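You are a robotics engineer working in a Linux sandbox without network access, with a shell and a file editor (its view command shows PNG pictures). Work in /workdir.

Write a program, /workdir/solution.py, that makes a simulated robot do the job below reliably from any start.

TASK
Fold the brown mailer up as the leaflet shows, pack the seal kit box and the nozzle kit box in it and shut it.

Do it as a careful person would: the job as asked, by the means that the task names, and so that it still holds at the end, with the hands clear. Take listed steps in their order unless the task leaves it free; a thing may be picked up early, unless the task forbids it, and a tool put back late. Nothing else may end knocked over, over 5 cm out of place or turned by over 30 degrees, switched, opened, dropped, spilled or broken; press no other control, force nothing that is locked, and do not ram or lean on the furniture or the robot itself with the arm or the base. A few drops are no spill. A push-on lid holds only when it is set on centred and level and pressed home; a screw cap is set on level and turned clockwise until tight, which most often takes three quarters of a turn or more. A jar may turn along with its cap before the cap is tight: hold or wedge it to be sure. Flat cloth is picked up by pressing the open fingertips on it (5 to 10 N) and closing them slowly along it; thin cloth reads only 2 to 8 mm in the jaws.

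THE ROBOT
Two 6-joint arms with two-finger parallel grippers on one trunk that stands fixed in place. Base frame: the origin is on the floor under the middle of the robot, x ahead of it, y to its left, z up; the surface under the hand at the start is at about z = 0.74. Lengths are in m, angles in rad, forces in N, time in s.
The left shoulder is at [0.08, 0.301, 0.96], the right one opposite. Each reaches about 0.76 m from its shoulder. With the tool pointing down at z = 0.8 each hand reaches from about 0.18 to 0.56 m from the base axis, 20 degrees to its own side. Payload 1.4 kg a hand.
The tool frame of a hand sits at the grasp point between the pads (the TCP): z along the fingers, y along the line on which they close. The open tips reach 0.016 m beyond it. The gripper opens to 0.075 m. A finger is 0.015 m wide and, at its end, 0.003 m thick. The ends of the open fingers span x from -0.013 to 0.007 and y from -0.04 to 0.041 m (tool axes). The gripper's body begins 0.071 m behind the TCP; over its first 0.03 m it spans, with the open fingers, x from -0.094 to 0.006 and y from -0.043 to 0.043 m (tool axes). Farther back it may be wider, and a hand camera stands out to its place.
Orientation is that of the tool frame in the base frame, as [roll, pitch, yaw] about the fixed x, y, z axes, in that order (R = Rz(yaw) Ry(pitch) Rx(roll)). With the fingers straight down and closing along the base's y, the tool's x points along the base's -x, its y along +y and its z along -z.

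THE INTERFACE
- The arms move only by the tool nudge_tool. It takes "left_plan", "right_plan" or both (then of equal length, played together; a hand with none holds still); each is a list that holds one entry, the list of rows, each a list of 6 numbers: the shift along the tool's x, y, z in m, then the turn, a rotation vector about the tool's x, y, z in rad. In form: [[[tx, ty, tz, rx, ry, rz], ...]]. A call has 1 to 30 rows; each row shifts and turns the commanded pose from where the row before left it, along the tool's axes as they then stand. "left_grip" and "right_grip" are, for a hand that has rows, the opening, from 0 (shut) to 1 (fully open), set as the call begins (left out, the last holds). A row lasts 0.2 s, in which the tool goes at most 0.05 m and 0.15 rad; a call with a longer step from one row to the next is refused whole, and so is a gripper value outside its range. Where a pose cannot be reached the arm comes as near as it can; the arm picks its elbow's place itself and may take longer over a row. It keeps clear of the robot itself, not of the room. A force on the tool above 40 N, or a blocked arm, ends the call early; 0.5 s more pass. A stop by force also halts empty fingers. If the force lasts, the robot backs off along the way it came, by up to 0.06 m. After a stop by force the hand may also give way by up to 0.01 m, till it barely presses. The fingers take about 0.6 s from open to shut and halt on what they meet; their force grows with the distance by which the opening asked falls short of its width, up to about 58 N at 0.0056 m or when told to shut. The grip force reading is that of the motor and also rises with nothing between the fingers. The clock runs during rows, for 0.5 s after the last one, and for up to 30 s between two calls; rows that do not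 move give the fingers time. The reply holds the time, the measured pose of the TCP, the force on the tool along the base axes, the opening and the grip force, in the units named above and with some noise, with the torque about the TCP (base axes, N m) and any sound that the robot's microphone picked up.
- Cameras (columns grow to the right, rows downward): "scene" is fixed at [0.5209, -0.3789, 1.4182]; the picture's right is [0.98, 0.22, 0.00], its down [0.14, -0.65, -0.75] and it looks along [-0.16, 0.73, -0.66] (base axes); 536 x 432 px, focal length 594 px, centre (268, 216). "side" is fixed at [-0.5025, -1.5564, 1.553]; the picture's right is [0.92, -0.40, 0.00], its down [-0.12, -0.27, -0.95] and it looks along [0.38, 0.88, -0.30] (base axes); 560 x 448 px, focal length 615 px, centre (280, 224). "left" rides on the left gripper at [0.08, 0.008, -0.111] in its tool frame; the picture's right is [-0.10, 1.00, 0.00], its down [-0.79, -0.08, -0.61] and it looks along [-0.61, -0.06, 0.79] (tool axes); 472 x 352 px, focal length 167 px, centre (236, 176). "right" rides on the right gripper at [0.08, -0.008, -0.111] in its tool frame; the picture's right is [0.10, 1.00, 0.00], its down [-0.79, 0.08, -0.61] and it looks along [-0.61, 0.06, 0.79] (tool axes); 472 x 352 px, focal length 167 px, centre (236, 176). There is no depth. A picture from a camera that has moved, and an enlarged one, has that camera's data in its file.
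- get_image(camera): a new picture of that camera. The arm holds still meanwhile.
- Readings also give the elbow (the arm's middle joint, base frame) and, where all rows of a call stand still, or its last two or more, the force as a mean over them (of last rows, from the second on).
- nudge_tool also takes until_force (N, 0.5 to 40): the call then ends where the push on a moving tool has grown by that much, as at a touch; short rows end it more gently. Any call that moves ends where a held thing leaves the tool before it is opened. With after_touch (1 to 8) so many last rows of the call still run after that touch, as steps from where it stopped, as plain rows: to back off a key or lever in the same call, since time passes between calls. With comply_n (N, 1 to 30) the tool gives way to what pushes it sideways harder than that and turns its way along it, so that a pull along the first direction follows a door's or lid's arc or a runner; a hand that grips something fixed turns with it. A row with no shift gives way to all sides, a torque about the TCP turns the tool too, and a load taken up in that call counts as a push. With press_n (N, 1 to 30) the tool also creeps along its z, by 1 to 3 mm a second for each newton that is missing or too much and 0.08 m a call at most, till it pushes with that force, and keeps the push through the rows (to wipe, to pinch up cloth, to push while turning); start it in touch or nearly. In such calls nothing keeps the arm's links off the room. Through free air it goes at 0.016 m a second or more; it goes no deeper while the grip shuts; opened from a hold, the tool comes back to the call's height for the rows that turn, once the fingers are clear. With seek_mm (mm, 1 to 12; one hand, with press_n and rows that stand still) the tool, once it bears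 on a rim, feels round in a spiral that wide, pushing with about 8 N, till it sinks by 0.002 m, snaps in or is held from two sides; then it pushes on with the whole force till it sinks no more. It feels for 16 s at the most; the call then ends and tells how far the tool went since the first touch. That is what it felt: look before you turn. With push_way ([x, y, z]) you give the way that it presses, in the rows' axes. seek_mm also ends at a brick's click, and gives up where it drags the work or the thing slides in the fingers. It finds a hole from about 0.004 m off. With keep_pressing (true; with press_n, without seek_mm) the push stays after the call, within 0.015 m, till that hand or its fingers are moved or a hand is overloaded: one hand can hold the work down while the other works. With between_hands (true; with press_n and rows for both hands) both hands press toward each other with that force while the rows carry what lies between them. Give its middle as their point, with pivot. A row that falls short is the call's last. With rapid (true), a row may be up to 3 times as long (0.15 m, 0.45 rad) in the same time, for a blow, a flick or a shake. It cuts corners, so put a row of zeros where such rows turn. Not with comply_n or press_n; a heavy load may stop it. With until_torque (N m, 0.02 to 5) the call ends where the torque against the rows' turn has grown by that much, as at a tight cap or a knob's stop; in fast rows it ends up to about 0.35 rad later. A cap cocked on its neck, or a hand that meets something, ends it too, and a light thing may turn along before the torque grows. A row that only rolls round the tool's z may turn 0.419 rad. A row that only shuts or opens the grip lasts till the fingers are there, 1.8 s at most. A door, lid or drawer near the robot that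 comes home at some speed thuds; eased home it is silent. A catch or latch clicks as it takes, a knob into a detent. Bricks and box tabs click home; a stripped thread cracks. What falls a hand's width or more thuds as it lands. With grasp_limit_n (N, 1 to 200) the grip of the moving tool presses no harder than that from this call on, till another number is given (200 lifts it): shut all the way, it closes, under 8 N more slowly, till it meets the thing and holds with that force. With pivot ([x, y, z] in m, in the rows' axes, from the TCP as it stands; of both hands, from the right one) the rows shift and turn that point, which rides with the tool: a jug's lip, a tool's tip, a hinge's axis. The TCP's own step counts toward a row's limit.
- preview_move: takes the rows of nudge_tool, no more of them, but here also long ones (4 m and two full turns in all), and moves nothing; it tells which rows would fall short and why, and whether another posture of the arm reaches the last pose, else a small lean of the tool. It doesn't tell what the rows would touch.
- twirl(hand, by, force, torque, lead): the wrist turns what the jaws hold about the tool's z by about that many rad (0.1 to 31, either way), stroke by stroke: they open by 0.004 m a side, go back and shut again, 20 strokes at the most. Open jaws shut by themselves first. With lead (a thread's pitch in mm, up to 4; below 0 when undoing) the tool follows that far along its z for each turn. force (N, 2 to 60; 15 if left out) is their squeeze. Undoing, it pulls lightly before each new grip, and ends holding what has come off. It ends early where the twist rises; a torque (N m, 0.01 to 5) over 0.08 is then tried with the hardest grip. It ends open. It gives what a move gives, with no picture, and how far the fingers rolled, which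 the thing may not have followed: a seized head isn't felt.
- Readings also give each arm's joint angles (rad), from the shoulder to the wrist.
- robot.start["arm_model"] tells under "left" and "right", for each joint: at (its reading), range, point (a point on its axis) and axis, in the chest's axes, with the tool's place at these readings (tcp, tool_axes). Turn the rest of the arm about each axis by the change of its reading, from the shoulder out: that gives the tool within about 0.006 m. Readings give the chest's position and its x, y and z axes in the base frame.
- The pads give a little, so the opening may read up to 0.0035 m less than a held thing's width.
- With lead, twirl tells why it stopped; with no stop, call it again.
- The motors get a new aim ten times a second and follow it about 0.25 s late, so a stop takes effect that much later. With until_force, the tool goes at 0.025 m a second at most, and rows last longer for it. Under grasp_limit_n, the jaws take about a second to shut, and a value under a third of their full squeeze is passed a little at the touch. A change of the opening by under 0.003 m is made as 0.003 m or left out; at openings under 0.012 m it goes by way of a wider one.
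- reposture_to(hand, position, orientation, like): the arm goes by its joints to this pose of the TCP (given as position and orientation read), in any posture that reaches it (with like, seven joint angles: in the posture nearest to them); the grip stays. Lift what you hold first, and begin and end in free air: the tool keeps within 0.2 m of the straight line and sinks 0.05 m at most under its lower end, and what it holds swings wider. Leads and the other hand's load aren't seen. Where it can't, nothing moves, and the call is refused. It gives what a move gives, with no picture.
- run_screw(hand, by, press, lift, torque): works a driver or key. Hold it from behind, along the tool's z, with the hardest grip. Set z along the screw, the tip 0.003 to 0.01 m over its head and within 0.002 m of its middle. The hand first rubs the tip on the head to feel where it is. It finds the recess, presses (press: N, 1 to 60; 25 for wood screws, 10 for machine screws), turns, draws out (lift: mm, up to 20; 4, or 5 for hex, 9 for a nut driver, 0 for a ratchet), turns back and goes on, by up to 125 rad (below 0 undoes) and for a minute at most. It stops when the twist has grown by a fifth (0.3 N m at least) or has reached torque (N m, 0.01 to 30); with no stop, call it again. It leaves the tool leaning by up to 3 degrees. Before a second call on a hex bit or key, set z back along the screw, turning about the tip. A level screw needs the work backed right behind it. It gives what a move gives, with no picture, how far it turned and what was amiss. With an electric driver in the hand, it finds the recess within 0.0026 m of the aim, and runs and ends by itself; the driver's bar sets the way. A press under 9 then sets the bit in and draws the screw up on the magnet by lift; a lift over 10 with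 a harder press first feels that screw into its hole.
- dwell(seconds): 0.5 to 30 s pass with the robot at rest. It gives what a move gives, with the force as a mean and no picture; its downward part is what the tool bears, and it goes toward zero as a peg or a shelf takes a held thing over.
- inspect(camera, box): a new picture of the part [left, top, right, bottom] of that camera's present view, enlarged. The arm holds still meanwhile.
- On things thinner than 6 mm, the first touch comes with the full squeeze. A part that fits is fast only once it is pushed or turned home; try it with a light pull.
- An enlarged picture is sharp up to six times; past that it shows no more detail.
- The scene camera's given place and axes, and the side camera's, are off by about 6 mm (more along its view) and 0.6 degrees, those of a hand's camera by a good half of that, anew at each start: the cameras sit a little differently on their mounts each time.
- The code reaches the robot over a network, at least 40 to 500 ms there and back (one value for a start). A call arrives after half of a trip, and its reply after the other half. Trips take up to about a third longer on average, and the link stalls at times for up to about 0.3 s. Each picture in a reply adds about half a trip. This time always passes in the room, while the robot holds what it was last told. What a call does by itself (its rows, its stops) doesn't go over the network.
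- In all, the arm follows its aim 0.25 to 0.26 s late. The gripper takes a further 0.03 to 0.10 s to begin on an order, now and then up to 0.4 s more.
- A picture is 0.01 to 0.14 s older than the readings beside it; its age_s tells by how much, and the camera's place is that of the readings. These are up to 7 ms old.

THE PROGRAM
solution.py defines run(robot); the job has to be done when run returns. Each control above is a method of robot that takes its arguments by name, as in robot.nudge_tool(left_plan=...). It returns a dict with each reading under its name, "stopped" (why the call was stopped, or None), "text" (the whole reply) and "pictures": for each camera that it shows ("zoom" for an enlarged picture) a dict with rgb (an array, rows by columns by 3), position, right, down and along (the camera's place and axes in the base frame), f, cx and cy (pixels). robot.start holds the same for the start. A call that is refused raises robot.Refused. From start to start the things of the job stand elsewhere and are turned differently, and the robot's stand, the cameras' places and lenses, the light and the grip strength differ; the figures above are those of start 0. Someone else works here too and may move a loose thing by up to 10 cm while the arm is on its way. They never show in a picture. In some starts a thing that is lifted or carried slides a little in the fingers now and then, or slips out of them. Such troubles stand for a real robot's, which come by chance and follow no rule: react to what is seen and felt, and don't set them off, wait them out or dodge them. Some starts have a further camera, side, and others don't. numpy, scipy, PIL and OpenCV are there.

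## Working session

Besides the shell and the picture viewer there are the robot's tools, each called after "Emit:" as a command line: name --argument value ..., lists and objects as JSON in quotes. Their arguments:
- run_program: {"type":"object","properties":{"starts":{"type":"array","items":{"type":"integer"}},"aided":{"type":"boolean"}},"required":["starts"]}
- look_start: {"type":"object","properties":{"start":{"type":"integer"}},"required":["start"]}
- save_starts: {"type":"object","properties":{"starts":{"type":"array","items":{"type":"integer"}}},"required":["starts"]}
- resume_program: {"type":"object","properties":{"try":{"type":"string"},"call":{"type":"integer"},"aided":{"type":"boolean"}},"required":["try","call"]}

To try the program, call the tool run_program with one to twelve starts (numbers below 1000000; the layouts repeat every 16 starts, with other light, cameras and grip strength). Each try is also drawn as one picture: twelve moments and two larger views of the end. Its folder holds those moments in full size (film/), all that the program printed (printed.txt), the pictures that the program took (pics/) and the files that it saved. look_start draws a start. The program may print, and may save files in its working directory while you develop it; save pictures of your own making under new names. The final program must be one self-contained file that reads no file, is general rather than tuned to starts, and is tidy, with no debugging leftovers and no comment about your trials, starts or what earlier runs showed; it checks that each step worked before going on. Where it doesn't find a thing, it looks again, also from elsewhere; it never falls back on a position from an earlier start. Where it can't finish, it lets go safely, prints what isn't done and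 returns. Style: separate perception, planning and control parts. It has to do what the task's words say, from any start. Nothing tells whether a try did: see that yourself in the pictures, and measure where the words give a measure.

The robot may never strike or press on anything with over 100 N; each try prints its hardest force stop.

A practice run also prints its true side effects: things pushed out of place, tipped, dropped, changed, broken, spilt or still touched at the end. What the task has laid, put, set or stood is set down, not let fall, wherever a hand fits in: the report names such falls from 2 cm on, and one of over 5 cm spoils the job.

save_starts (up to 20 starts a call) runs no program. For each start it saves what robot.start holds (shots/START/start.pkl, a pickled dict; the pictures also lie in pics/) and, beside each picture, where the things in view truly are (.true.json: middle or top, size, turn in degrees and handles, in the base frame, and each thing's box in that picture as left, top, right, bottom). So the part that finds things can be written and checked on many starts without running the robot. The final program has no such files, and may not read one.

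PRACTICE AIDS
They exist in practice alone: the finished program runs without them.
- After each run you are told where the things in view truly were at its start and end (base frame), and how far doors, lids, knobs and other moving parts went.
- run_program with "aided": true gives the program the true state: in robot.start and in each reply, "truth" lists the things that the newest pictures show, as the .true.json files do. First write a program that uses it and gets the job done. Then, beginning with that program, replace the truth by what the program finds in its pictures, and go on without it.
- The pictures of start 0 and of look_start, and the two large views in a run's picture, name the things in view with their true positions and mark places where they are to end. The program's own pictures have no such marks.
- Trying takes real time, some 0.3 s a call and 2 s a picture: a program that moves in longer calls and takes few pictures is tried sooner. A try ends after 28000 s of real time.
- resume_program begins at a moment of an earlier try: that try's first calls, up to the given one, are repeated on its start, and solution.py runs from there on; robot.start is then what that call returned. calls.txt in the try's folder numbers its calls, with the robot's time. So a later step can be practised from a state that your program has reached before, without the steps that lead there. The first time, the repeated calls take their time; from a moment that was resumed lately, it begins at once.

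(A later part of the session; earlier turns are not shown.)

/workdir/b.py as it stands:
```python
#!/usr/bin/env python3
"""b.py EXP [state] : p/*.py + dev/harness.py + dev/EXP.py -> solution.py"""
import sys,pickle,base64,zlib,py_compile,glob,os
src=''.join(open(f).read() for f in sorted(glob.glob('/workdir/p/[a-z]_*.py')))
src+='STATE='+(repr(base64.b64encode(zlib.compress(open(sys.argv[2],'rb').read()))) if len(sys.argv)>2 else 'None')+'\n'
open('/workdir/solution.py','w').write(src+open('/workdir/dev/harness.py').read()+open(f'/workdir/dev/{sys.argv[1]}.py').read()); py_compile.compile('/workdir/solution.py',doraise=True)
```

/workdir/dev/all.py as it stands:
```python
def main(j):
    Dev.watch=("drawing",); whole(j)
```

```bash
cd /workdir; ps aux | grep dry.py | head; for d in /tmp/dry_087_start{49,48,54,52,61,63}; do echo == $d; grep "STEP\|TROUBLE\|ABORT\|MOVE\|FINISHED\|Error\|took" $d/log.txt | cut -c1-90 | tail -n 12; done
```

```text
agent    15949  0.0  0.0   3660  2416 ?        S    02:41   0:00 xargs -P2 -I{} sh -c ./dry.py {} >/dev/null 2>&1
agent    15961  0.0  0.1   5260  4192 ?        S    02:46   0:00 sh -c ./dry.py runs/087_start63/00.st >/dev/null 2>&1
agent    15979  0.0  0.0   4320  2672 ?        S    02:51   0:00 grep dry.py
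== /tmp/dry_087_start49
MOVE [420. -80. -90.] [400. -60. -50.]
STEP moving the mailer right 0.1 x=28.0 flip=1.0 pitch=0.0
STEP packing the seal kit box left 2.5
MOVE [400. -60. -50.] [400. -60. -50.]
STEP packing the nozzle kit box left 3.5
MOVE [400. -60. -50.] [400. -60. -50.]
STEP folding the left wing left 0.5 spot=[-119.  156.] follow=0.0
STEP folding the right wing right 2.4 spot=[119. 156.] follow=0.0
MOVE [400. -60. -50.] [400. -60. -50.]
STEP shutting the lid right 0.0 x=0.0 flip=-1.0 pitch=0.0
FINISHED
calls 708 took 131.59
== /tmp/dry_087_start48
STEP drawing the nozzle kit box nearer left 1.1 at=[ 0. -0.  0.] kit=[236.7  29.  740. ]
MOVE [340. 180. -50.] [300. 240. -50.]
STEP moving the mailer left 0.1 x=28.0 flip=-1.0 pitch=0.0
STEP packing the nozzle kit box left 1.1
MOVE [300. 240. -50.] [340. 220. -70.]
STEP moving the mailer left 0.1 x=28.0 flip=-1.0 pitch=0.0
STEP folding the left wing left 0.4 spot=[-119.  156.] follow=0.0
STEP folding the right wing right 1.4 spot=[119. 156.] follow=0.0
MOVE [340. 220. -70.] [340. 220. -70.]
STEP shutting the lid left 0.0 x=0.0 flip=1.0 pitch=0.0
FINISHED
calls 811 took 66.92
== /tmp/dry_087_start54
STEP moving the mailer right 0.3 x=28.0 flip=1.0 pitch=-15.0
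STEP packing the seal kit box right 2.7
MOVE [ 520.  -20. -140.] [ 520.  -20. -140.]
STEP packing the nozzle kit box right 1.9
MOVE [ 520.  -20. -140.] [ 520.  -60. -100.]
STEP moving the mailer right 0.3 x=28.0 flip=1.0 pitch=-15.0
STEP folding the left wing left 0.7 spot=[-119.  156.] follow=0.0
STEP folding the right wing right 1.4 spot=[119. 156.] follow=0.0
MOVE [ 520.  -60. -100.] [ 520.  -60. -100.]
STEP shutting the lid right 2.7 x=0.0 flip=-1.0 pitch=30.0
FINISHED
calls 743 took 262.2
== /tmp/dry_087_start52
MOVE [320. 160. -30.] [340. 200. -10.]
STEP moving the mailer left 0.1 x=-28.0 flip=-1.0 pitch=0.0
STEP packing the nozzle kit box left 1.8
MOVE [340. 200. -10.] [360. 100.  70.]
STEP moving the mailer left 0.1 x=-28.0 flip=-1.0 pitch=0.0
STEP folding the left wing right 0.3 spot=[-119.  156.] follow=0.0
STEP folding the right wing left 1.3 spot=[119. 156.] follow=0.0
MOVE [360. 100.  70.] [320.  40.  30.]
STEP moving the mailer right 0.3 x=-28.0 flip=-1.0 pitch=-15.0
STEP shutting the lid right 0.2 x=0.0 flip=1.0 pitch=10.0
FINISHED
calls 914 took 57.16
== /tmp/dry_087_start61
MOVE [ 420.   20. -100.] [ 380.    0. -120.]
STEP moving the mailer right 0.1 x=28.0 flip=1.0 pitch=0.0
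STEP packing the seal kit box right 2.8
MOVE [ 380.   -0. -120.] [ 380.   -0. -120.]
STEP packing the nozzle kit box right 1.6
MOVE [ 380.   -0. -120.] [ 380.   -0. -120.]
STEP folding the left wing left 0.7 spot=[-119.  156.] follow=0.0
STEP folding the right wing right 1.8 spot=[119. 156.] follow=0.2
MOVE [ 380.   -0. -120.] [ 380.   -0. -120.]
STEP shutting the lid left 0.1 x=0.0 flip=-1.0 pitch=0.0
FINISHED
calls 724 took 155.2
== /tmp/dry_087_start63
STEP moving the mailer right 0.1 x=-28.0 flip=1.0 pitch=0.0
STEP drawing the seal kit box nearer left 3.6 at=[6.  2.3 0. ] kit=[741.9  94.4 740. ]
STEP drawing the seal kit box nearer left 2.2 at=[6.  2.3 0. ] kit=[655.2  41.1 740. ]
MOVE [ 380. -240.  -70.] [ 380. -240.  -70.]
STEP drawing the seal kit box nearer left 1.4 at=[6.  2.3 0. ] kit=[595.2   7.7 740. ]
STEP drawing the seal kit box nearer right 0.8 at=[1.7 2.3 0. ] kit=[555.2 -12.3 740. ]
STEP drawing the seal kit box nearer right 0.7 at=[-0.9 -2.3  0. ] kit=[528.6 -25.6 740. ]
MOVE [ 380. -240.  -70.] [ 380. -240.  -70.]
STEP packing the seal kit box left 2.4
MOVE [ 380. -240.  -70.] [ 400. -240.  -40.]
STEP moving the mailer right 0.1 x=-28.0 flip=-1.0 pitch=0.0
STEP packing the nozzle kit box right 0.7
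```

```bash
cd /workdir; sleep 45; tail -n 3 /tmp/dry_087_start63/log.txt; sed -i 's/Dev.watch=("drawing",)/Dev.watch=("drawing","creasing")/' dev/all.py; ./b.py all; wc solution.py
```

```text
   saved 24 call 669
FINISHED
calls 669 took 281.46
  3062  18154 158933 solution.py
```

Emit:
run_program --starts '[64,65,66,67,68,69,70,72,73,75,77,79]' --aided true

```text
start 64: the program ran to its end; ended at 1783 s after 810 calls; force stops 0; side effects: none; picture: runs/091_start64/film.png
truly, at the start (base frame, m): brown mailer middle [0.406, 0.284, 0.741], turned -25.0 degrees; seal kit box middle [0.231, 0.576, 0.75], turned 82.0 degrees; brown mailer inside top [0.408, 0.288, 0.743], turned -25.0 degrees; nozzle kit box middle [0.239, 0.028, 0.75], turned 35.0 degrees; port cap middle [0.322, -0.073, 0.751], turned -90.0 degrees; inlet valve middle [0.39, -0.083, 0.753], turned -90.0 degrees; port cap middle [0.322, -0.135, 0.751], turned -90.0 degrees; brown mailer left front ear middle [0.274, 0.255, 0.741], turned to -0.0 degrees (shut 90.0, open 0.0); brown mailer left outer wall middle [0.297, 0.334, 0.741], turned to -0.0 degrees (shut 90.0, open 0.0); brown mailer left wall top middle [0.266, 0.349, 0.741], turned to -0.0 degrees (shut 90.0, open 0.0); brown mailer left inner wall middle [0.235, 0.363, 0.741], turned to -0.0 degrees (shut 90.0, open 0.0); brown mailer left back ear middle [0.343, 0.403, 0.741], turned to 0.0 degrees (shut 90.0, open 0.0); inlet valve middle [0.45, -0.083, 0.753], turned -65.0 degrees; brown mailer front wall middle [0.372, 0.209, 0.741], turned to 0.0 degrees (shut 90.0, open 0.0); port cap middle [0.322, -0.197, 0.751], turned -90.0 degrees; brown mailer back wall middle [0.441, 0.359, 0.741], turned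 to -0.0 degrees (shut 90.0, open 0.0)
truly, at the end (base frame, m): brown mailer middle [0.376, 0.132, 0.741], turned -80.0 degrees; seal kit box middle [0.372, 0.13, 0.753], turned -80.0 degrees; brown mailer inside top [0.38, 0.133, 0.743], turned -80.0 degrees; nozzle kit box middle [0.374, 0.126, 0.773], turned -79.0 degrees; port cap middle [0.322, -0.259, 0.751], turned -90.0 degrees; port cap middle [0.322, -0.321, 0.751], turned -90.0 degrees; port cap middle [0.322, -0.197, 0.751], turned -90.0 degrees; outlet valve middle [0.39, -0.373, 0.753], turned -90.0 degrees; port cap middle [0.322, -0.383, 0.751], turned -90.0 degrees; port cap middle [0.322, -0.135, 0.751], turned -90.0 degrees; outlet valve middle [0.45, -0.373, 0.753], turned -65.0 degrees; outlet valve middle [0.51, -0.373, 0.753], turned -40.0 degrees; inlet valve middle [0.39, -0.083, 0.753], turned -90.0 degrees; port cap middle [0.322, -0.073, 0.751], turned -90.0 degrees; inlet valve middle [0.45, -0.083, 0.753], turned -65.0 degrees; inlet valve middle [0.51, -0.083, 0.753], turned -40.0 degrees
truly, parts that move: brown mailer left front ear turns from 90 (shut) to 0 (open) degrees: -0 at the start, -27.6 to 156.7 on the way, 89.4 at the end; brown mailer left outer wall turns from 90 (shut) to 0 (open) degrees: -0 at the start, -0.1 to 90.5 on the way, 89.6 at the end; brown mailer left wall top turns from 90 (shut) to 0 (open) degrees: -0 at the start, -0 to 98.6 on the way, 91.1 at the end; brown mailer left inner wall turns from 90 (shut) to 0 (open) degrees: -0 at the start, -0 to 108.4 on the way, 88.2 at the end; brown mailer left back ear turns from 90 (shut) to 0 (open) degrees: 0 at the start, -22.7 to 152.4 on the way, 89.4 at the end; brown mailer front wall turns from 90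 (shut) to 0 (open) degrees: 0 at the start, 0 to 148 on the way, 89.2 at the end; brown mailer back wall turns from 90 (shut) to 0 (open) degrees: -0 at the start, -0.1 to 146 on the way, 91.2 at the end; brown mailer right outer wall turns from 90 (shut) to 0 (open) degrees: -0 at the start, -0.1 to 90.4 on the way, 89.6 at the end
raising the front flap: the front flap did not come up

start 65: the program ran to its end; ended at 1704 s after 844 calls; force stops 0; side effects: none; picture: runs/091_start65/film.png
truly, at the start (base frame, m): brown mailer middle [0.417, -0.062, 0.741], turned -164.0 degrees; seal kit box middle [0.714, 0.062, 0.75], turned -158.0 degrees; brown mailer inside top [0.419, -0.066, 0.743], turned -164.0 degrees; nozzle kit box middle [0.309, -0.303, 0.75], turned -53.0 degrees; brown mailer right back ear middle [0.337, -0.171, 0.741], turned to 0.0 degrees (shut 90.0, open 0.0); brown mailer right lid wing middle [0.367, -0.248, 0.741], turned to 0.0 degrees (shut 90.0, open 0.0); brown mailer right outer wall middle [0.302, -0.096, 0.741], turned to -0.0 degrees (shut 90.0, open 0.0); brown mailer right wall top middle [0.269, -0.106, 0.741], turned to -0.0 degrees (shut 90.0, open 0.0); brown mailer back wall middle [0.441, -0.142, 0.741], turned to -0.0 degrees (shut 90.0, open 0.0); brown mailer lid middle [0.463, -0.22, 0.741], turned to -0.0 degrees (shut 90.0, open 0.0); brown mailer right inner wall middle [0.236, -0.115, 0.741], turned to -0.0 degrees (shut 90.0, open 0.0); port cap middle [0.176, -0.279, 0.751], turned -135.0 degrees; inlet valve middle [0.217, -0.334, 0.753], turned -135.0 degrees; brown mailer tuck flap middle [0.485, -0.295, 0.741], turned to -0.0 degrees (shut 90.0, open 0.0); inlet valve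 middle [0.26, -0.377, 0.753], turned -110.0 degrees; brown mailer right front ear middle [0.291, -0.014, 0.741], turned to -0.0 degrees (shut 90.0, open 0.0)
truly, at the end (base frame, m): brown mailer middle [0.357, -0.023, 0.741], turned 30.0 degrees; seal kit box middle [0.359, -0.026, 0.753], turned -151.0 degrees; brown mailer inside top [0.355, -0.02, 0.743], turned 30.0 degrees; nozzle kit box middle [0.363, -0.024, 0.773], turned 30.0 degrees; inlet valve middle [0.302, -0.419, 0.753], turned -85.0 degrees; inlet valve middle [0.26, -0.377, 0.753], turned -110.0 degrees; inlet valve middle [0.217, -0.334, 0.753], turned -135.0 degrees; port cap middle [0.176, -0.279, 0.751], turned -135.0 degrees; leaflet middle [0.371, -0.664, 0.873], turned -140.0 degrees; brown mailer right back ear middle [0.417, 0.043, 0.771], turned to 89.5 degrees (shut 90.0, open 0.0); brown mailer left front ear middle [0.298, -0.091, 0.772], turned to 89.4 degrees (shut 90.0, open 0.0); brown mailer back wall middle [0.332, 0.021, 0.773], turned to 91.2 degrees (shut 90.0, open 0.0); brown mailer right wall top middle [0.431, 0.019, 0.805], turned to 86.6 degrees (shut 90.0, open 0.0); brown mailer right lid wing middle [0.424, 0.016, 0.779], turned to 89.1 degrees (shut 90.0, open 0.0); brown mailer right outer wall middle [0.434, 0.021, 0.773], turned to 89.6 degrees (shut 90.0, open 0.0); brown mailer right inner wall middle [0.428, 0.017, 0.774], turned to 92.7 degrees (shut 90.0, open 0.0)
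truly, parts that move: brown mailer right back ear turns from 90 (shut) to 0 (open) degrees: 0 at the start, -23.8 to 154.6 on the way, 89.5 at the end; brown mailer right lid wing turns from 90 (shut) to 0 (open) degrees: 0 at the start, 0 to 149 on the way, 89.1 at the end; brown mailer right outer wall turns from 90 (shut) to 0 (open) degrees: -0 at the start, -0 to 90.5 on the way, 89.6 at the end; brown mailer right wall top turns from 90 (shut) to 0 (open) degrees: -0 at the start, -0.1 to 99.3 on the way, 86.6 at the end; brown mailer back wall turns from 90 (shut) to 0 (open) degrees: -0 at the start, -0.1 to 146.7 on the way, 91.2 at the end; brown mailer lid turns from 90 (shut) to 0 (open) degrees: -0 at the start, -0.7 to 91.5 on the way, 91.5 at the end; brown mailer right inner wall turns from 90 (shut) to 0 (open) degrees: -0 at the start, -0 to 107.8 on the way, 92.7 at the end; brown mailer tuck flap turns from 90 (shut) to 0 (open) degrees: -0 at the start, -36.1 to 140.3 on the way, 88.1 at the end

start 66: the program ran to its end; ended at 1864 s after 860 calls; force stops 0; side effects: none; picture: runs/091_start66/film.png
truly, at the start (base frame, m): brown mailer middle [0.31, 0.203, 0.741], turned -176.0 degrees; seal kit box middle [0.425, 0.413, 0.75], turned 139.0 degrees; brown mailer inside top [0.31, 0.199, 0.743], turned -176.0 degrees; nozzle kit box middle [0.364, -0.089, 0.75], turned 3.0 degrees; brown mailer right lid wing middle [0.222, 0.032, 0.741], turned to 0.0 degrees (shut 90.0, open 0.0); brown mailer lid middle [0.322, 0.039, 0.741], turned to -0.0 degrees (shut 90.0, open 0.0); brown mailer right back ear middle [0.208, 0.114, 0.741], turned to 0.0 degrees (shut 90.0, open 0.0); brown mailer back wall middle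 [0.316, 0.12, 0.741], turned to -0.0 degrees (shut 90.0, open 0.0); brown mailer tuck flap middle [0.327, -0.038, 0.741], turned to -0.0 degrees (shut 90.0, open 0.0); brown mailer left lid wing middle [0.422, 0.047, 0.741], turned to 0.0 degrees (shut 90.0, open 0.0); brown mailer right outer wall middle [0.19, 0.194, 0.741], turned to -0.0 degrees (shut 90.0, open 0.0); brown mailer right wall top middle [0.155, 0.192, 0.741], turned to -0.0 degrees (shut 90.0, open 0.0); brown mailer left back ear middle [0.423, 0.13, 0.741], turned to 0.0 degrees (shut 90.0, open 0.0); port cap middle [0.322, -0.173, 0.751], turned -90.0 degrees; brown mailer left outer wall middle [0.429, 0.212, 0.741], turned to -0.0 degrees (shut 90.0, open 0.0); brown mailer right front ear middle [0.196, 0.276, 0.741], turned to -0.0 degrees (shut 90.0, open 0.0)
truly, at the end (base frame, m): brown mailer middle [0.364, 0.124, 0.741], turned -79.0 degrees; seal kit box middle [0.361, 0.126, 0.753], turned 101.0 degrees; brown mailer inside top [0.368, 0.125, 0.743], turned -79.0 degrees; nozzle kit box middle [0.36, 0.128, 0.773], turned -79.0 degrees; inlet valve middle [0.45, -0.183, 0.753], turned -65.0 degrees; inlet valve middle [0.39, -0.183, 0.753], turned -90.0 degrees; inlet valve middle [0.51, -0.183, 0.753], turned -40.0 degrees; port cap middle [0.322, -0.235, 0.751], turned -90.0 degrees; port cap middle [0.322, -0.297, 0.751], turned -90.0 degrees; port cap middle [0.322, -0.173, 0.751], turned -90.0 degrees; port cap middle [0.322, -0.359, 0.751], turned -90.0 degrees; port cap middle [0.322, -0.421, 0.751], turned -90.0 degrees; outlet valve middle [0.39, -0.473, 0.753], turned -90.0 degrees; leaflet middle [0.709, -0.278, 0.873], turned -90.0 degrees; brown mailer left wall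 top middle [0.348, 0.208, 0.804], turned to 92.2 degrees (shut 90.0, open 0.0); brown mailer left outer wall middle [0.347, 0.211, 0.773], turned to 89.6 degrees (shut 90.0, open 0.0)
truly, parts that move: brown mailer right lid wing turns from 90 (shut) to 0 (open) degrees: 0 at the start, -1.5 to 160.7 on the way, 95.9 at the end; brown mailer lid turns from 90 (shut) to 0 (open) degrees: -0 at the start, -0.1 to 91.5 on the way, 91.5 at the end; brown mailer right back ear turns from 90 (shut) to 0 (open) degrees: 0 at the start, -24.5 to 155.4 on the way, 89.4 at the end; brown mailer back wall turns from 90 (shut) to 0 (open) degrees: -0 at the start, -0.1 to 146.6 on the way, 91.2 at the end; brown mailer tuck flap turns from 90 (shut) to 0 (open) degrees: -0 at the start, -38.8 to 136.6 on the way, 88.1 at the end; brown mailer left lid wing turns from 90 (shut) to 0 (open) degrees: 0 at the start, 0 to 156.8 on the way, 93.5 at the end; brown mailer right outer wall turns from 90 (shut) to 0 (open) degrees: -0 at the start, -0.1 to 90.4 on the way, 89.6 at the end; brown mailer right wall top turns from 90 (shut) to 0 (open) degrees: -0 at the start, -0 to 99.3 on the way, 92.7 at the end
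raising the front flap: the front flap did not come up

start 67: the program ran to its end; ended at 1421 s after 722 calls; force stops 2, the hardest at 40 N; side effects: none; picture: runs/091_start67/film.png
truly, at the start (base frame, m): brown mailer middle [0.388, -0.091, 0.741], turned -163.0 degrees; seal kit box middle [0.685, 0.045, 0.75], turned 174.0 degrees; brown mailer inside top [0.389, -0.095, 0.743], turned -163.0 degrees; nozzle kit box middle [0.235, -0.327, 0.75], turned 177.0 degrees; brown mailer right back ear middle [0.31, -0.201, 0.741], turned to 0.0 degrees (shut 90.0, open 0.0); brown mailer right lid wing middle [0.342, -0.277, 0.741], turned to 0.0 degrees (shut 90.0, open 0.0); brown mailer back wall middle [0.413, -0.17, 0.741], turned to -0.0 degrees (shut 90.0, open 0.0); brown mailer lid middle [0.437, -0.248, 0.741], turned to -0.0 degrees (shut 90.0, open 0.0); brown mailer right outer wall middle [0.274, -0.126, 0.741], turned to -0.0 degrees (shut 90.0, open 0.0); brown mailer right wall top middle [0.24, -0.137, 0.741], turned to -0.0 degrees (shut 90.0, open 0.0); brown mailer right inner wall middle [0.208, -0.147, 0.741], turned to -0.0 degrees (shut 90.0, open 0.0); brown mailer tuck flap middle [0.46, -0.322, 0.741], turned to -0.0 degrees (shut 90.0, open 0.0); brown mailer right front ear middle [0.261, -0.045, 0.741], turned to -0.0 degrees (shut 90.0, open 0.0); brown mailer left lid wing middle [0.533, -0.218, 0.741], turned to 0.0 degrees (shut 90.0, open 0.0); brown mailer left back ear middle [0.515, -0.137, 0.741], turned to 0.0 degrees (shut 90.0, open 0.0); brown mailer front wall middle [0.364, -0.012, 0.741], turned to 0.0 degrees (shut 90.0, open 0.0)
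truly, at the end (base frame, m): brown mailer middle [0.441, -0.037, 0.741], turned -101.0 degrees; seal kit box middle [0.685, 0.039, 0.75], turned 179.0 degrees; brown mailer inside top [0.445, -0.038, 0.743], turned -101.0 degrees; nozzle kit box middle [0.235, -0.327, 0.75], turned 177.0 degrees; brown mailer right lid wing middle [0.472, -0.144, 0.854], turned to 0.2 degrees (shut 90.0, open 0.0); inlet valve middle [0.231, -0.49, 0.753], turned -85.0 degrees; inlet valve middle [0.189, -0.448, 0.753], turned -110.0 degrees; brown mailer right wall top middle [0.425, -0.121, 0.804], turned to 94.8 degrees (shut 90.0, open 0.0); inlet valve middle [0.146, -0.405, 0.753], turned -135.0 degrees; brown mailer right outer wall middle [0.425, -0.124, 0.773], turned to 89.6 degrees (shut 90.0, open 0.0); brown mailer right front ear middle [0.397, -0.115, 0.772], turned to 89.4 degrees (shut 90.0, open 0.0); brown mailer right back ear middle [0.454, -0.126, 0.772], turned to 89.4 degrees (shut 90.0, open 0.0); brown mailer right inner wall middle [0.426, -0.117, 0.773], turned to 84.6 degrees (shut 90.0, open 0.0); leaflet middle [0.682, -0.343, 0.873], turned -134.0 degrees; brown mailer tuck flap middle [0.487, -0.045, 0.932], turned to 1.0 degrees (shut 90.0, open 0.0); brown mailer left lid wing middle [0.509, 0.052, 0.854], turned to 0.3 degrees (shut 90.0, open 0.0)
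truly, parts that move: brown mailer right back ear turns from 90 (shut) to 0 (open) degrees: 0 at the start, -22 to 153.3 on the way, 89.4 at the end; brown mailer right lid wing turns from 90 (shut) to 0 (open) degrees: 0 at the start, 0 to 0.3 on the way, 0.2 at the end; brown mailer back wall turns from 90 (shut) to 0 (open) degrees: -0 at the start, -0.1 to 145.7 on the way, 89.3 at the end; brown mailer lid turns from 90 (shut) to 0 (open) degrees: -0 at the start, -0.1 to 15.4 on the way, 3 at the end; brown mailer right outer wall turns from 90 (shut) to 0 (open) degrees: -0 at the start, -0.1 to 90.4 on the way, 89.6 at the end; brown mailer right wall top turns from 90 (shut) to 0 (open) degrees: -0 at the start, -0 to 99.5 on the way, 94.8 at the end; brown mailer right inner wall turns from 90 (shut) to 0 (open) degrees: -0 at the start, -0 to 109.9 on the way, 84.6 at the end; brown mailer tuck flap turns from 90 (shut) to 0 (open) degrees: -0 at the start, -35.2 to 133.9 on the way, 1 at the end
raising the front flap: the front flap did not come up
raising the front flap: the front flap did not come up
raising the tuck flap: the tuck flap did not come up
drawing the seal kit box nearer: a move ended early: stopped in row 9 (left hand): the force on the tool passed its limit at 40 N (the readings are from after the stop); the commanded pose is now the measured one
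drawing the seal kit box nearer: a move ended early: stopped in row 9 (left hand): the force on the tool passed its limit at 40 N (the readings are from after the stop); the commanded pose is now the measured one

start 68: the program ran to its end; ended at 995 s after 451 calls; force stops 0; side effects: none; picture: runs/091_start68/film.png
truly, at the start (base frame, m): brown mailer middle [0.352, 0.315, 0.741], turned -125.0 degrees; seal kit box middle [0.584, 0.561, 0.75], turned 178.0 degrees; brown mailer inside top [0.355, 0.312, 0.743], turned -125.0 degrees; nozzle kit box middle [0.484, 0.04, 0.75], turned -52.0 degrees; port cap middle [0.372, -0.321, 0.751], turned -90.0 degrees; port cap middle [0.372, -0.383, 0.751], turned -90.0 degrees; port cap middle [0.372, -0.259, 0.751], turned -90.0 degrees; outlet valve middle [0.44, -0.373, 0.753], turned -90.0 degrees; port cap middle [0.372, -0.197, 0.751], turned -90.0 degrees; outlet valve middle [0.5, -0.373, 0.753], turned -65.0 degrees; port cap middle [0.372, -0.135, 0.751], turned -90.0 degrees; outlet valve middle [0.56, -0.373, 0.753], turned -40.0 degrees; brown mailer left front ear middle [0.346, 0.449, 0.741], turned to -0.0 degrees (shut 90.0, open 0.0); brown mailer front wall middle [0.284, 0.362, 0.741], turned to 0.0 degrees (shut 90.0, open 0.0); port cap middle [0.372, -0.073, 0.751], turned -90.0 degrees; inlet valve middle [0.44, -0.083, 0.753], turned -90.0 degrees
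truly, at the end (base frame, m): brown mailer middle [0.392, 0.168, 0.749], turned -87.0 degrees; seal kit box middle [0.584, 0.561, 0.75], turned 178.0 degrees; brown mailer inside top [0.396, 0.168, 0.75], turned -87.0 degrees; nozzle kit box middle [0.495, 0.015, 0.75], turned -43.0 degrees; port cap middle [0.372, -0.197, 0.751], turned -90.0 degrees; port cap middle [0.372, -0.259, 0.751], turned -90.0 degrees; port cap middle [0.372, -0.135, 0.751], turned -90.0 degrees; brown mailer left inner wall middle [0.381, 0.351, 0.772], turned to 0.5 degrees (shut 90.0, open 0.0); port cap middle [0.372, -0.321, 0.751], turned -90.0 degrees; port cap middle [0.371, -0.074, 0.751], turned -91.0 degrees; brown mailer left wall top middle [0.383, 0.319, 0.761], turned to 1.0 degrees (shut 90.0, open 0.0); inlet valve middle [0.44, -0.083, 0.753], turned -90.0 degrees; brown mailer left lid wing middle [0.467, 0.281, 0.849], turned to 0.4 degrees (shut 90.0, open 0.0); brown mailer right inner wall middle [0.403, -0.02, 0.769], turned to 0.6 degrees (shut 90.0, open 0.0); port cap middle [0.372, -0.383, 0.751], turned -90.0 degrees; outlet valve middle [0.44, -0.373, 0.753], turned -90.0 degrees
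truly, parts that move: brown mailer left front ear turns from 90 (shut) to 0 (open) degrees: -0 at the start, -27.8 to 157.7 on the way, 93.4 at the end; brown mailer front wall turns from 90 (shut) to 0 (open) degrees: 0 at the start, 0 to 148.1 on the way, 88.5 at the end; brown mailer right lid wing turns from 90 (shut) to 0 (open) degrees: 0 at the start, 0 to 0.4 on the way, 0.3 at the end; brown mailer right back ear turns from 90 (shut) to 0 (open) degrees: 0 at the start, -22.4 to 146.4 on the way, 86.3 at the end; brown mailer right inner wall turns from 90 (shut) to 0 (open) degrees: -0 at the start, -0 to 0.6 on the way, 0.6 at the end; brown mailer right wall top turns from 90 (shut) to 0 (open) degrees: -0 at the start, -0.1 to 0.8 on the way, 0.4 at the end; brown mailer right outer wall turns from 90 (shut) to 0 (open) degrees: -0 at the start, -0.1 to 2.8 on the way, 2.1 at the end; brown mailer back wall turns from 90 (shut) to 0 (open) degrees: -0 at the start, -0.1 to 145.9 on the way, 71.6 at the end
raising the front flap: the front flap did not come up
raising the tuck flap: the tuck flap did not come up

start 69: the program ran to its end; ended at 963 s after 441 calls; force stops 1, the hardest at 40 N; side effects: none; picture: runs/091_start69/film.png
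truly, at the start (base frame, m): brown mailer middle [0.436, -0.169, 0.741], turned -129.0 degrees; seal kit box middle [0.695, -0.013, 0.75], turned 29.0 degrees; brown mailer inside top [0.439, -0.172, 0.743], turned -129.0 degrees; nozzle kit box middle [0.397, -0.498, 0.75], turned -132.0 degrees; brown mailer right inner wall middle [0.318, -0.317, 0.741], turned to -0.0 degrees (shut 90.0, open 0.0); brown mailer right wall top middle [0.339, -0.29, 0.741], turned to -0.0 degrees (shut 90.0, open 0.0); brown mailer right outer wall middle [0.361, -0.263, 0.741], turned to -0.0 degrees (shut 90.0, open 0.0); brown mailer right back ear middle [0.433, -0.304, 0.741], turned to 0.0 degrees (shut 90.0, open 0.0); port cap middle [0.211, -0.456, 0.751], turned -135.0 degrees; brown mailer right front ear middle [0.305, -0.202, 0.741], turned to -0.0 degrees (shut 90.0, open 0.0); inlet valve middle [0.252, -0.511, 0.753], turned -135.0 degrees; brown mailer right lid wing middle [0.502, -0.35, 0.741], turned to 0.0 degrees (shut 90.0, open 0.0); inlet valve middle [0.295, -0.554, 0.753], turned -110.0 degrees; port cap middle [0.168, -0.5, 0.751], turned -135.0 degrees; brown mailer back wall middle [0.501, -0.221, 0.741], turned to -0.0 degrees (shut 90.0, open 0.0); brown mailer front wall middle [0.372, -0.117, 0.741], turned to 0.0 degrees (shut 90.0, open 0.0)
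truly, at the end (base frame, m): brown mailer middle [0.327, -0.125, 0.741], turned -133.0 degrees; seal kit box middle [0.695, -0.013, 0.75], turned 29.0 degrees; brown mailer inside top [0.33, -0.128, 0.743], turned -133.0 degrees; nozzle kit box middle [0.479, -0.496, 0.75], turned -139.0 degrees; inlet valve middle [0.252, -0.511, 0.753], turned -135.0 degrees; port cap middle [0.168, -0.5, 0.751], turned -135.0 degrees; inlet valve middle [0.295, -0.554, 0.753], turned -110.0 degrees; port cap middle [0.211, -0.456, 0.751], turned -135.0 degrees; port cap middle [0.124, -0.544, 0.751], turned -135.0 degrees; inlet valve middle [0.337, -0.596, 0.753], turned -85.0 degrees; port cap middle [0.08, -0.588, 0.751], turned -135.0 degrees; brown mailer left front ear middle [0.35, -0.001, 0.768], turned to -12.2 degrees (shut 90.0, open 0.0); port cap middle [0.036, -0.631, 0.751], turned -135.0 degrees; brown mailer left inner wall middle [0.454, 0.014, 0.742], turned to -0.0 degrees (shut 90.0, open 0.0); brown mailer left wall top middle [0.431, -0.011, 0.742], turned to 0.7 degrees (shut 90.0, open 0.0); brown mailer left lid wing middle [0.45, -0.103, 0.852], turned to 0.4 degrees (shut 90.0, open 0.0)
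truly, parts that move: brown mailer right inner wall turns from 90 (shut) to 0 (open) degrees: -0 at the start, -0 to -0 on the way, -0 at the end; brown mailer right wall top turns from 90 (shut) to 0 (open) degrees: -0 at the start, -0 to 1.1 on the way, 1.1 at the end; brown mailer right outer wall turns from 90 (shut) to 0 (open) degrees: -0 at the start, -0.1 to 0.9 on the way, 0 at the end; brown mailer right back ear turns from 90 (shut) to 0 (open) degrees: 0 at the start, -1.3 to 0.2 on the way, -1 at the end; brown mailer right front ear turns from 90 (shut) to 0 (open) degrees: -0 at the start, -25.5 to 0.3 on the way, -11.7 at the end; brown mailer right lid wing turns from 90 (shut) to 0 (open) degrees: 0 at the start, 0 to 0.6 on the way, 0.4 at the end; brown mailer back wall turns from 90 (shut) to 0 (open) degrees: -0 at the start, -0.1 to 138.8 on the way, 75.3 at the end; brown mailer front wall turns from 90 (shut) to 0 (open) degrees: 0 at the start, 0 to 147.3 on the way, 69.8 at the end
raising the tuck flap: the tuck flap did not come up
creasing the front wall: a move ended early: stopped in row 4 (left hand): the force on the tool passed its limit at 40 N (the readings are from after the stop); the commanded pose is now the measured one

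start 70: the program ran to its end; ended at 1816 s after 834 calls; force stops 0; side effects: none; picture: runs/091_start70/film.png
truly, at the start (base frame, m): brown mailer middle [0.46, -0.192, 0.741], turned -107.0 degrees; seal kit box middle [0.728, -0.091, 0.75], turned 170.0 degrees; brown mailer inside top [0.464, -0.193, 0.743], turned -107.0 degrees; nozzle kit box middle [0.366, -0.459, 0.75], turned 64.0 degrees; brown mailer right inner wall middle [0.406, -0.373, 0.741], turned to -0.0 degrees (shut 90.0, open 0.0); inlet valve middle [0.252, -0.511, 0.753], turned -135.0 degrees; inlet valve middle [0.295, -0.554, 0.753], turned -110.0 degrees; port cap middle [0.211, -0.456, 0.751], turned -135.0 degrees; brown mailer right wall top middle [0.415, -0.341, 0.741], turned to -0.0 degrees (shut 90.0, open 0.0); inlet valve middle [0.337, -0.596, 0.753], turned -85.0 degrees; brown mailer right outer wall middle [0.425, -0.307, 0.741], turned to -0.0 degrees (shut 90.0, open 0.0); brown mailer right front ear middle [0.351, -0.272, 0.741], turned to -0.0 degrees (shut 90.0, open 0.0); brown mailer right back ear middle [0.507, -0.319, 0.741], turned to 0.0 degrees (shut 90.0, open 0.0); brown mailer right lid wing middle [0.589, -0.335, 0.741], turned to 0.0 degrees (shut 90.0, open 0.0); brown mailer front wall middle [0.381, -0.169, 0.741], turned to 0.0 degrees (shut 90.0, open 0.0); port cap middle [0.08, -0.588, 0.751], turned -135.0 degrees
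truly, at the end (base frame, m): brown mailer middle [0.381, -0.127, 0.741], turned -130.0 degrees; seal kit box middle [0.377, -0.126, 0.753], turned -129.0 degrees; brown mailer inside top [0.384, -0.13, 0.743], turned -130.0 degrees; nozzle kit box middle [0.378, -0.124, 0.773], turned 51.0 degrees; inlet valve middle [0.252, -0.511, 0.753], turned -135.0 degrees; inlet valve middle [0.295, -0.554, 0.753], turned -110.0 degrees; port cap middle [0.211, -0.456, 0.751], turned -135.0 degrees; port cap middle [0.168, -0.5, 0.751], turned -135.0 degrees; inlet valve middle [0.337, -0.596, 0.753], turned -85.0 degrees; port cap middle [0.08, -0.588, 0.751], turned -135.0 degrees; port cap middle [0.036, -0.631, 0.751], turned -135.0 degrees; leaflet middle [0.411, -0.804, 0.873], turned -135.0 degrees; brown mailer right back ear middle [0.348, -0.211, 0.771], turned to 89.5 degrees (shut 90.0, open 0.0); brown mailer right wall top middle [0.326, -0.193, 0.805], turned to 88.5 degrees (shut 90.0, open 0.0); brown mailer right outer wall middle [0.324, -0.196, 0.773], turned to 89.6 degrees (shut 90.0, open 0.0); brown mailer right inner wall middle [0.329, -0.19, 0.774], turned to 90.8 degrees (shut 90.0, open 0.0)
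truly, parts that move: brown mailer right inner wall turns from 90 (shut) to 0 (open) degrees: -0 at the start, -0 to 110.8 on the way, 90.8 at the end; brown mailer right wall top turns from 90 (shut) to 0 (open) degrees: -0 at the start, -0 to 99.4 on the way, 88.5 at the end; brown mailer right outer wall turns from 90 (shut) to 0 (open) degrees: -0 at the start, -0 to 90.4 on the way, 89.6 at the end; brown mailer right front ear turns from 90 (shut) to 0 (open) degrees: -0 at the start, -20.6 to 157.2 on the way, 89.4 at the end; brown mailer right back ear turns from 90 (shut) to 0 (open) degrees: 0 at the start, -19.7 to 154.3 on the way, 89.5 at the end; brown mailer right lid wing turns from 90 (shut) to 0 (open) degrees: 0 at the start, 0 to 157.7 on the way, 94 at the end; brown mailer front wall turns from 90 (shut) to 0 (open) degrees: 0 at the start, 0 to 145.5 on the way, 89.2 at the end; brown mailer left front ear turns from 90 (shut) to 0 (open) degrees: -0 at the start, -20.6 to 156.2 on the way, 89.4 at the end
raising the tuck flap: the tuck flap did not come up

start 72: the program ran to its end; ended at 2177 s after 910 calls; force stops 1, the hardest at 40 N; side effects: none; picture: runs/091_start72/film.png
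truly, at the start (base frame, m): brown mailer middle [0.412, -0.061, 0.741], turned -128.0 degrees; seal kit box middle [0.732, 0.028, 0.75], turned -110.0 degrees; brown mailer inside top [0.415, -0.063, 0.743], turned -128.0 degrees; nozzle kit box middle [0.356, -0.317, 0.75], turned -75.0 degrees; brown mailer right wall top middle [0.316, -0.182, 0.741], turned to -0.0 degrees (shut 90.0, open 0.0); brown mailer right inner wall middle [0.295, -0.209, 0.741], turned to -0.0 degrees (shut 90.0, open 0.0); brown mailer right outer wall middle [0.338, -0.155, 0.741], turned to -0.0 degrees (shut 90.0, open 0.0); brown mailer right back ear middle [0.409, -0.196, 0.741], turned to 0.0 degrees (shut 90.0, open 0.0); brown mailer right front ear middle [0.281, -0.095, 0.741], turned to -0.0 degrees (shut 90.0, open 0.0); brown mailer right lid wing middle [0.479, -0.241, 0.741], turned to 0.0 degrees (shut 90.0, open 0.0); port cap middle [0.176, -0.279, 0.751], turned -135.0 degrees; inlet valve middle [0.217, -0.334, 0.753], turned -135.0 degrees; inlet valve middle [0.26, -0.377, 0.753], turned -110.0 degrees; brown mailer back wall middle [0.477, -0.112, 0.741], turned to -0.0 degrees (shut 90.0, open 0.0); inlet valve middle [0.302, -0.419, 0.753], turned -85.0 degrees; brown mailer front wall middle [0.347, -0.01, 0.741], turned to 0.0 degrees (shut 90.0, open 0.0)
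truly, at the end (base frame, m): brown mailer middle [0.334, -0.023, 0.741], turned -68.0 degrees; seal kit box middle [0.328, -0.027, 0.753], turned 112.0 degrees; brown mailer inside top [0.337, -0.022, 0.743], turned -68.0 degrees; nozzle kit box middle [0.331, -0.04, 0.773], turned -74.0 degrees; inlet valve middle [0.302, -0.419, 0.753], turned -85.0 degrees; inlet valve middle [0.26, -0.377, 0.753], turned -110.0 degrees; leaflet middle [0.375, -0.627, 0.873], turned -135.0 degrees; inlet valve middle [0.217, -0.334, 0.753], turned -135.0 degrees; port cap middle [0.176, -0.279, 0.751], turned -135.0 degrees; brown mailer left back ear middle [0.328, 0.066, 0.771], turned to 89.5 degrees (shut 90.0, open 0.0); brown mailer left outer wall middle [0.301, 0.059, 0.773], turned to 89.6 degrees (shut 90.0, open 0.0); brown mailer left wall top middle [0.302, 0.056, 0.804], turned to 90.7 degrees (shut 90.0, open 0.0); brown mailer left inner wall middle [0.303, 0.052, 0.774], turned to 88.7 degrees (shut 90.0, open 0.0); brown mailer left front ear middle [0.275, 0.045, 0.772], turned to 89.5 degrees (shut 90.0, open 0.0); brown mailer left lid wing middle [0.307, 0.048, 0.779], turned to 93.1 degrees (shut 90.0, open 0.0); brown mailer right front ear middle [0.338, -0.113, 0.772], turned to 89.4 degrees (shut 90.0, open 0.0)
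truly, parts that move: brown mailer right wall top turns from 90 (shut) to 0 (open) degrees: -0 at the start, -0.1 to 99.4 on the way, 93.2 at the end; brown mailer right inner wall turns from 90 (shut) to 0 (open) degrees: -0 at the start, -0.1 to 110.4 on the way, 86.1 at the end; brown mailer right outer wall turns from 90 (shut) to 0 (open) degrees: -0 at the start, -0 to 90.4 on the way, 89.6 at the end; brown mailer right back ear turns from 90 (shut) to 0 (open) degrees: 0 at the start, -24.9 to 149.9 on the way, 89.5 at the end; brown mailer right front ear turns from 90 (shut) to 0 (open) degrees: -0 at the start, -23.8 to 154.6 on the way, 89.4 at the end; brown mailer right lid wing turns from 90 (shut) to 0 (open) degrees: 0 at the start, -0.5 to 159 on the way, 94.9 at the end; brown mailer back wall turns from 90 (shut) to 0 (open) degrees: -0 at the start, -0.1 to 146.8 on the way, 91.2 at the end; brown mailer front wall turns from 90 (shut) to 0 (open) degrees: 0 at the start, 0 to 146.7 on the way, 89.2 at the end
raising the front flap: the front flap did not come up
raising the front flap: a move ended early: stopped in row 5 (right hand): the force on the tool passed its limit at 40 N (the readings are from after the stop); the commanded pose is now the measured one
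raising the tuck flap: the tuck flap did not come up
drawing the seal kit box nearer: a move ended early: stopped in row 11 (left hand): the arm was blocked (hand on something outside); the commanded pose is now the measured one
drawing the seal kit box nearer: a move ended early: stopped in row 11 (left hand): the arm was blocked; the commanded pose is now the measured one

start 73: the program ran to its end; ended at 1136 s after 552 calls; force stops 0; side effects: none; picture: runs/091_start73/film.png
truly, at the start (base frame, m): brown mailer middle [0.389, -0.088, 0.741], turned -99.0 degrees; seal kit box middle [0.572, 0.161, 0.75], turned -174.0 degrees; brown mailer inside top [0.393, -0.089, 0.743], turned -99.0 degrees; nozzle kit box middle [0.255, -0.316, 0.75], turned -52.0 degrees; brown mailer right wall top middle [0.365, -0.241, 0.741], turned to -0.0 degrees (shut 90.0, open 0.0); brown mailer right front ear middle [0.292, -0.182, 0.741], turned to -0.0 degrees (shut 90.0, open 0.0); brown mailer right outer wall middle [0.371, -0.207, 0.741], turned to -0.0 degrees (shut 90.0, open 0.0); brown mailer right inner wall middle [0.36, -0.275, 0.741], turned to -0.0 degrees (shut 90.0, open 0.0); brown mailer right back ear middle [0.453, -0.207, 0.741], turned to 0.0 degrees (shut 90.0, open 0.0); brown mailer front wall middle [0.308, -0.075, 0.741], turned to 0.0 degrees (shut 90.0, open 0.0); inlet valve middle [0.182, -0.37, 0.753], turned -135.0 degrees; inlet valve middle [0.224, -0.412, 0.753], turned -110.0 degrees; brown mailer back wall middle [0.471, -0.101, 0.741], turned to -0.0 degrees (shut 90.0, open 0.0); inlet valve middle [0.267, -0.455, 0.753], turned -85.0 degrees; brown mailer right lid wing middle [0.536, -0.213, 0.741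], turned to 0.0 degrees (shut 90.0, open 0.0); brown mailer lid middle [0.552, -0.114, 0.741], turned to -0.0 degrees (shut 90.0, open 0.0)
truly, at the end (base frame, m): brown mailer middle [0.417, -0.042, 0.741], turned -81.0 degrees; seal kit box middle [0.572, 0.161, 0.75], turned -174.0 degrees; brown mailer inside top [0.421, -0.041, 0.743], turned -81.0 degrees; nozzle kit box middle [0.255, -0.316, 0.75], turned -52.0 degrees; inlet valve middle [0.267, -0.455, 0.753], turned -85.0 degrees; inlet valve middle [0.224, -0.412, 0.753], turned -110.0 degrees; inlet valve middle [0.182, -0.37, 0.753], turned -135.0 degrees; brown mailer right inner wall middle [0.446, -0.221, 0.779], turned to 0.2 degrees (shut 90.0, open 0.0); leaflet middle [0.34, -0.662, 0.873], turned -135.0 degrees; brown mailer left lid wing middle [0.452, 0.065, 0.854], turned to 0.5 degrees (shut 90.0, open 0.0); brown mailer right wall top middle [0.441, -0.19, 0.766], turned to 0.9 degrees (shut 90.0, open 0.0); brown mailer right lid wing middle [0.484, -0.132, 0.854], turned to 0.2 degrees (shut 90.0, open 0.0); brown mailer left wall top middle [0.404, 0.043, 0.804], turned to 92.4 degrees (shut 90.0, open 0.0); brown mailer left outer wall middle [0.403, 0.046, 0.773], turned to 89.6 degrees (shut 90.0, open 0.0); brown mailer left front ear middle [0.376, 0.038, 0.771], turned to 89.5 degrees (shut 90.0, open 0.0); brown mailer right outer wall middle [0.436, -0.158, 0.753], turned to 21.5 degrees (shut 90.0, open 0.0)
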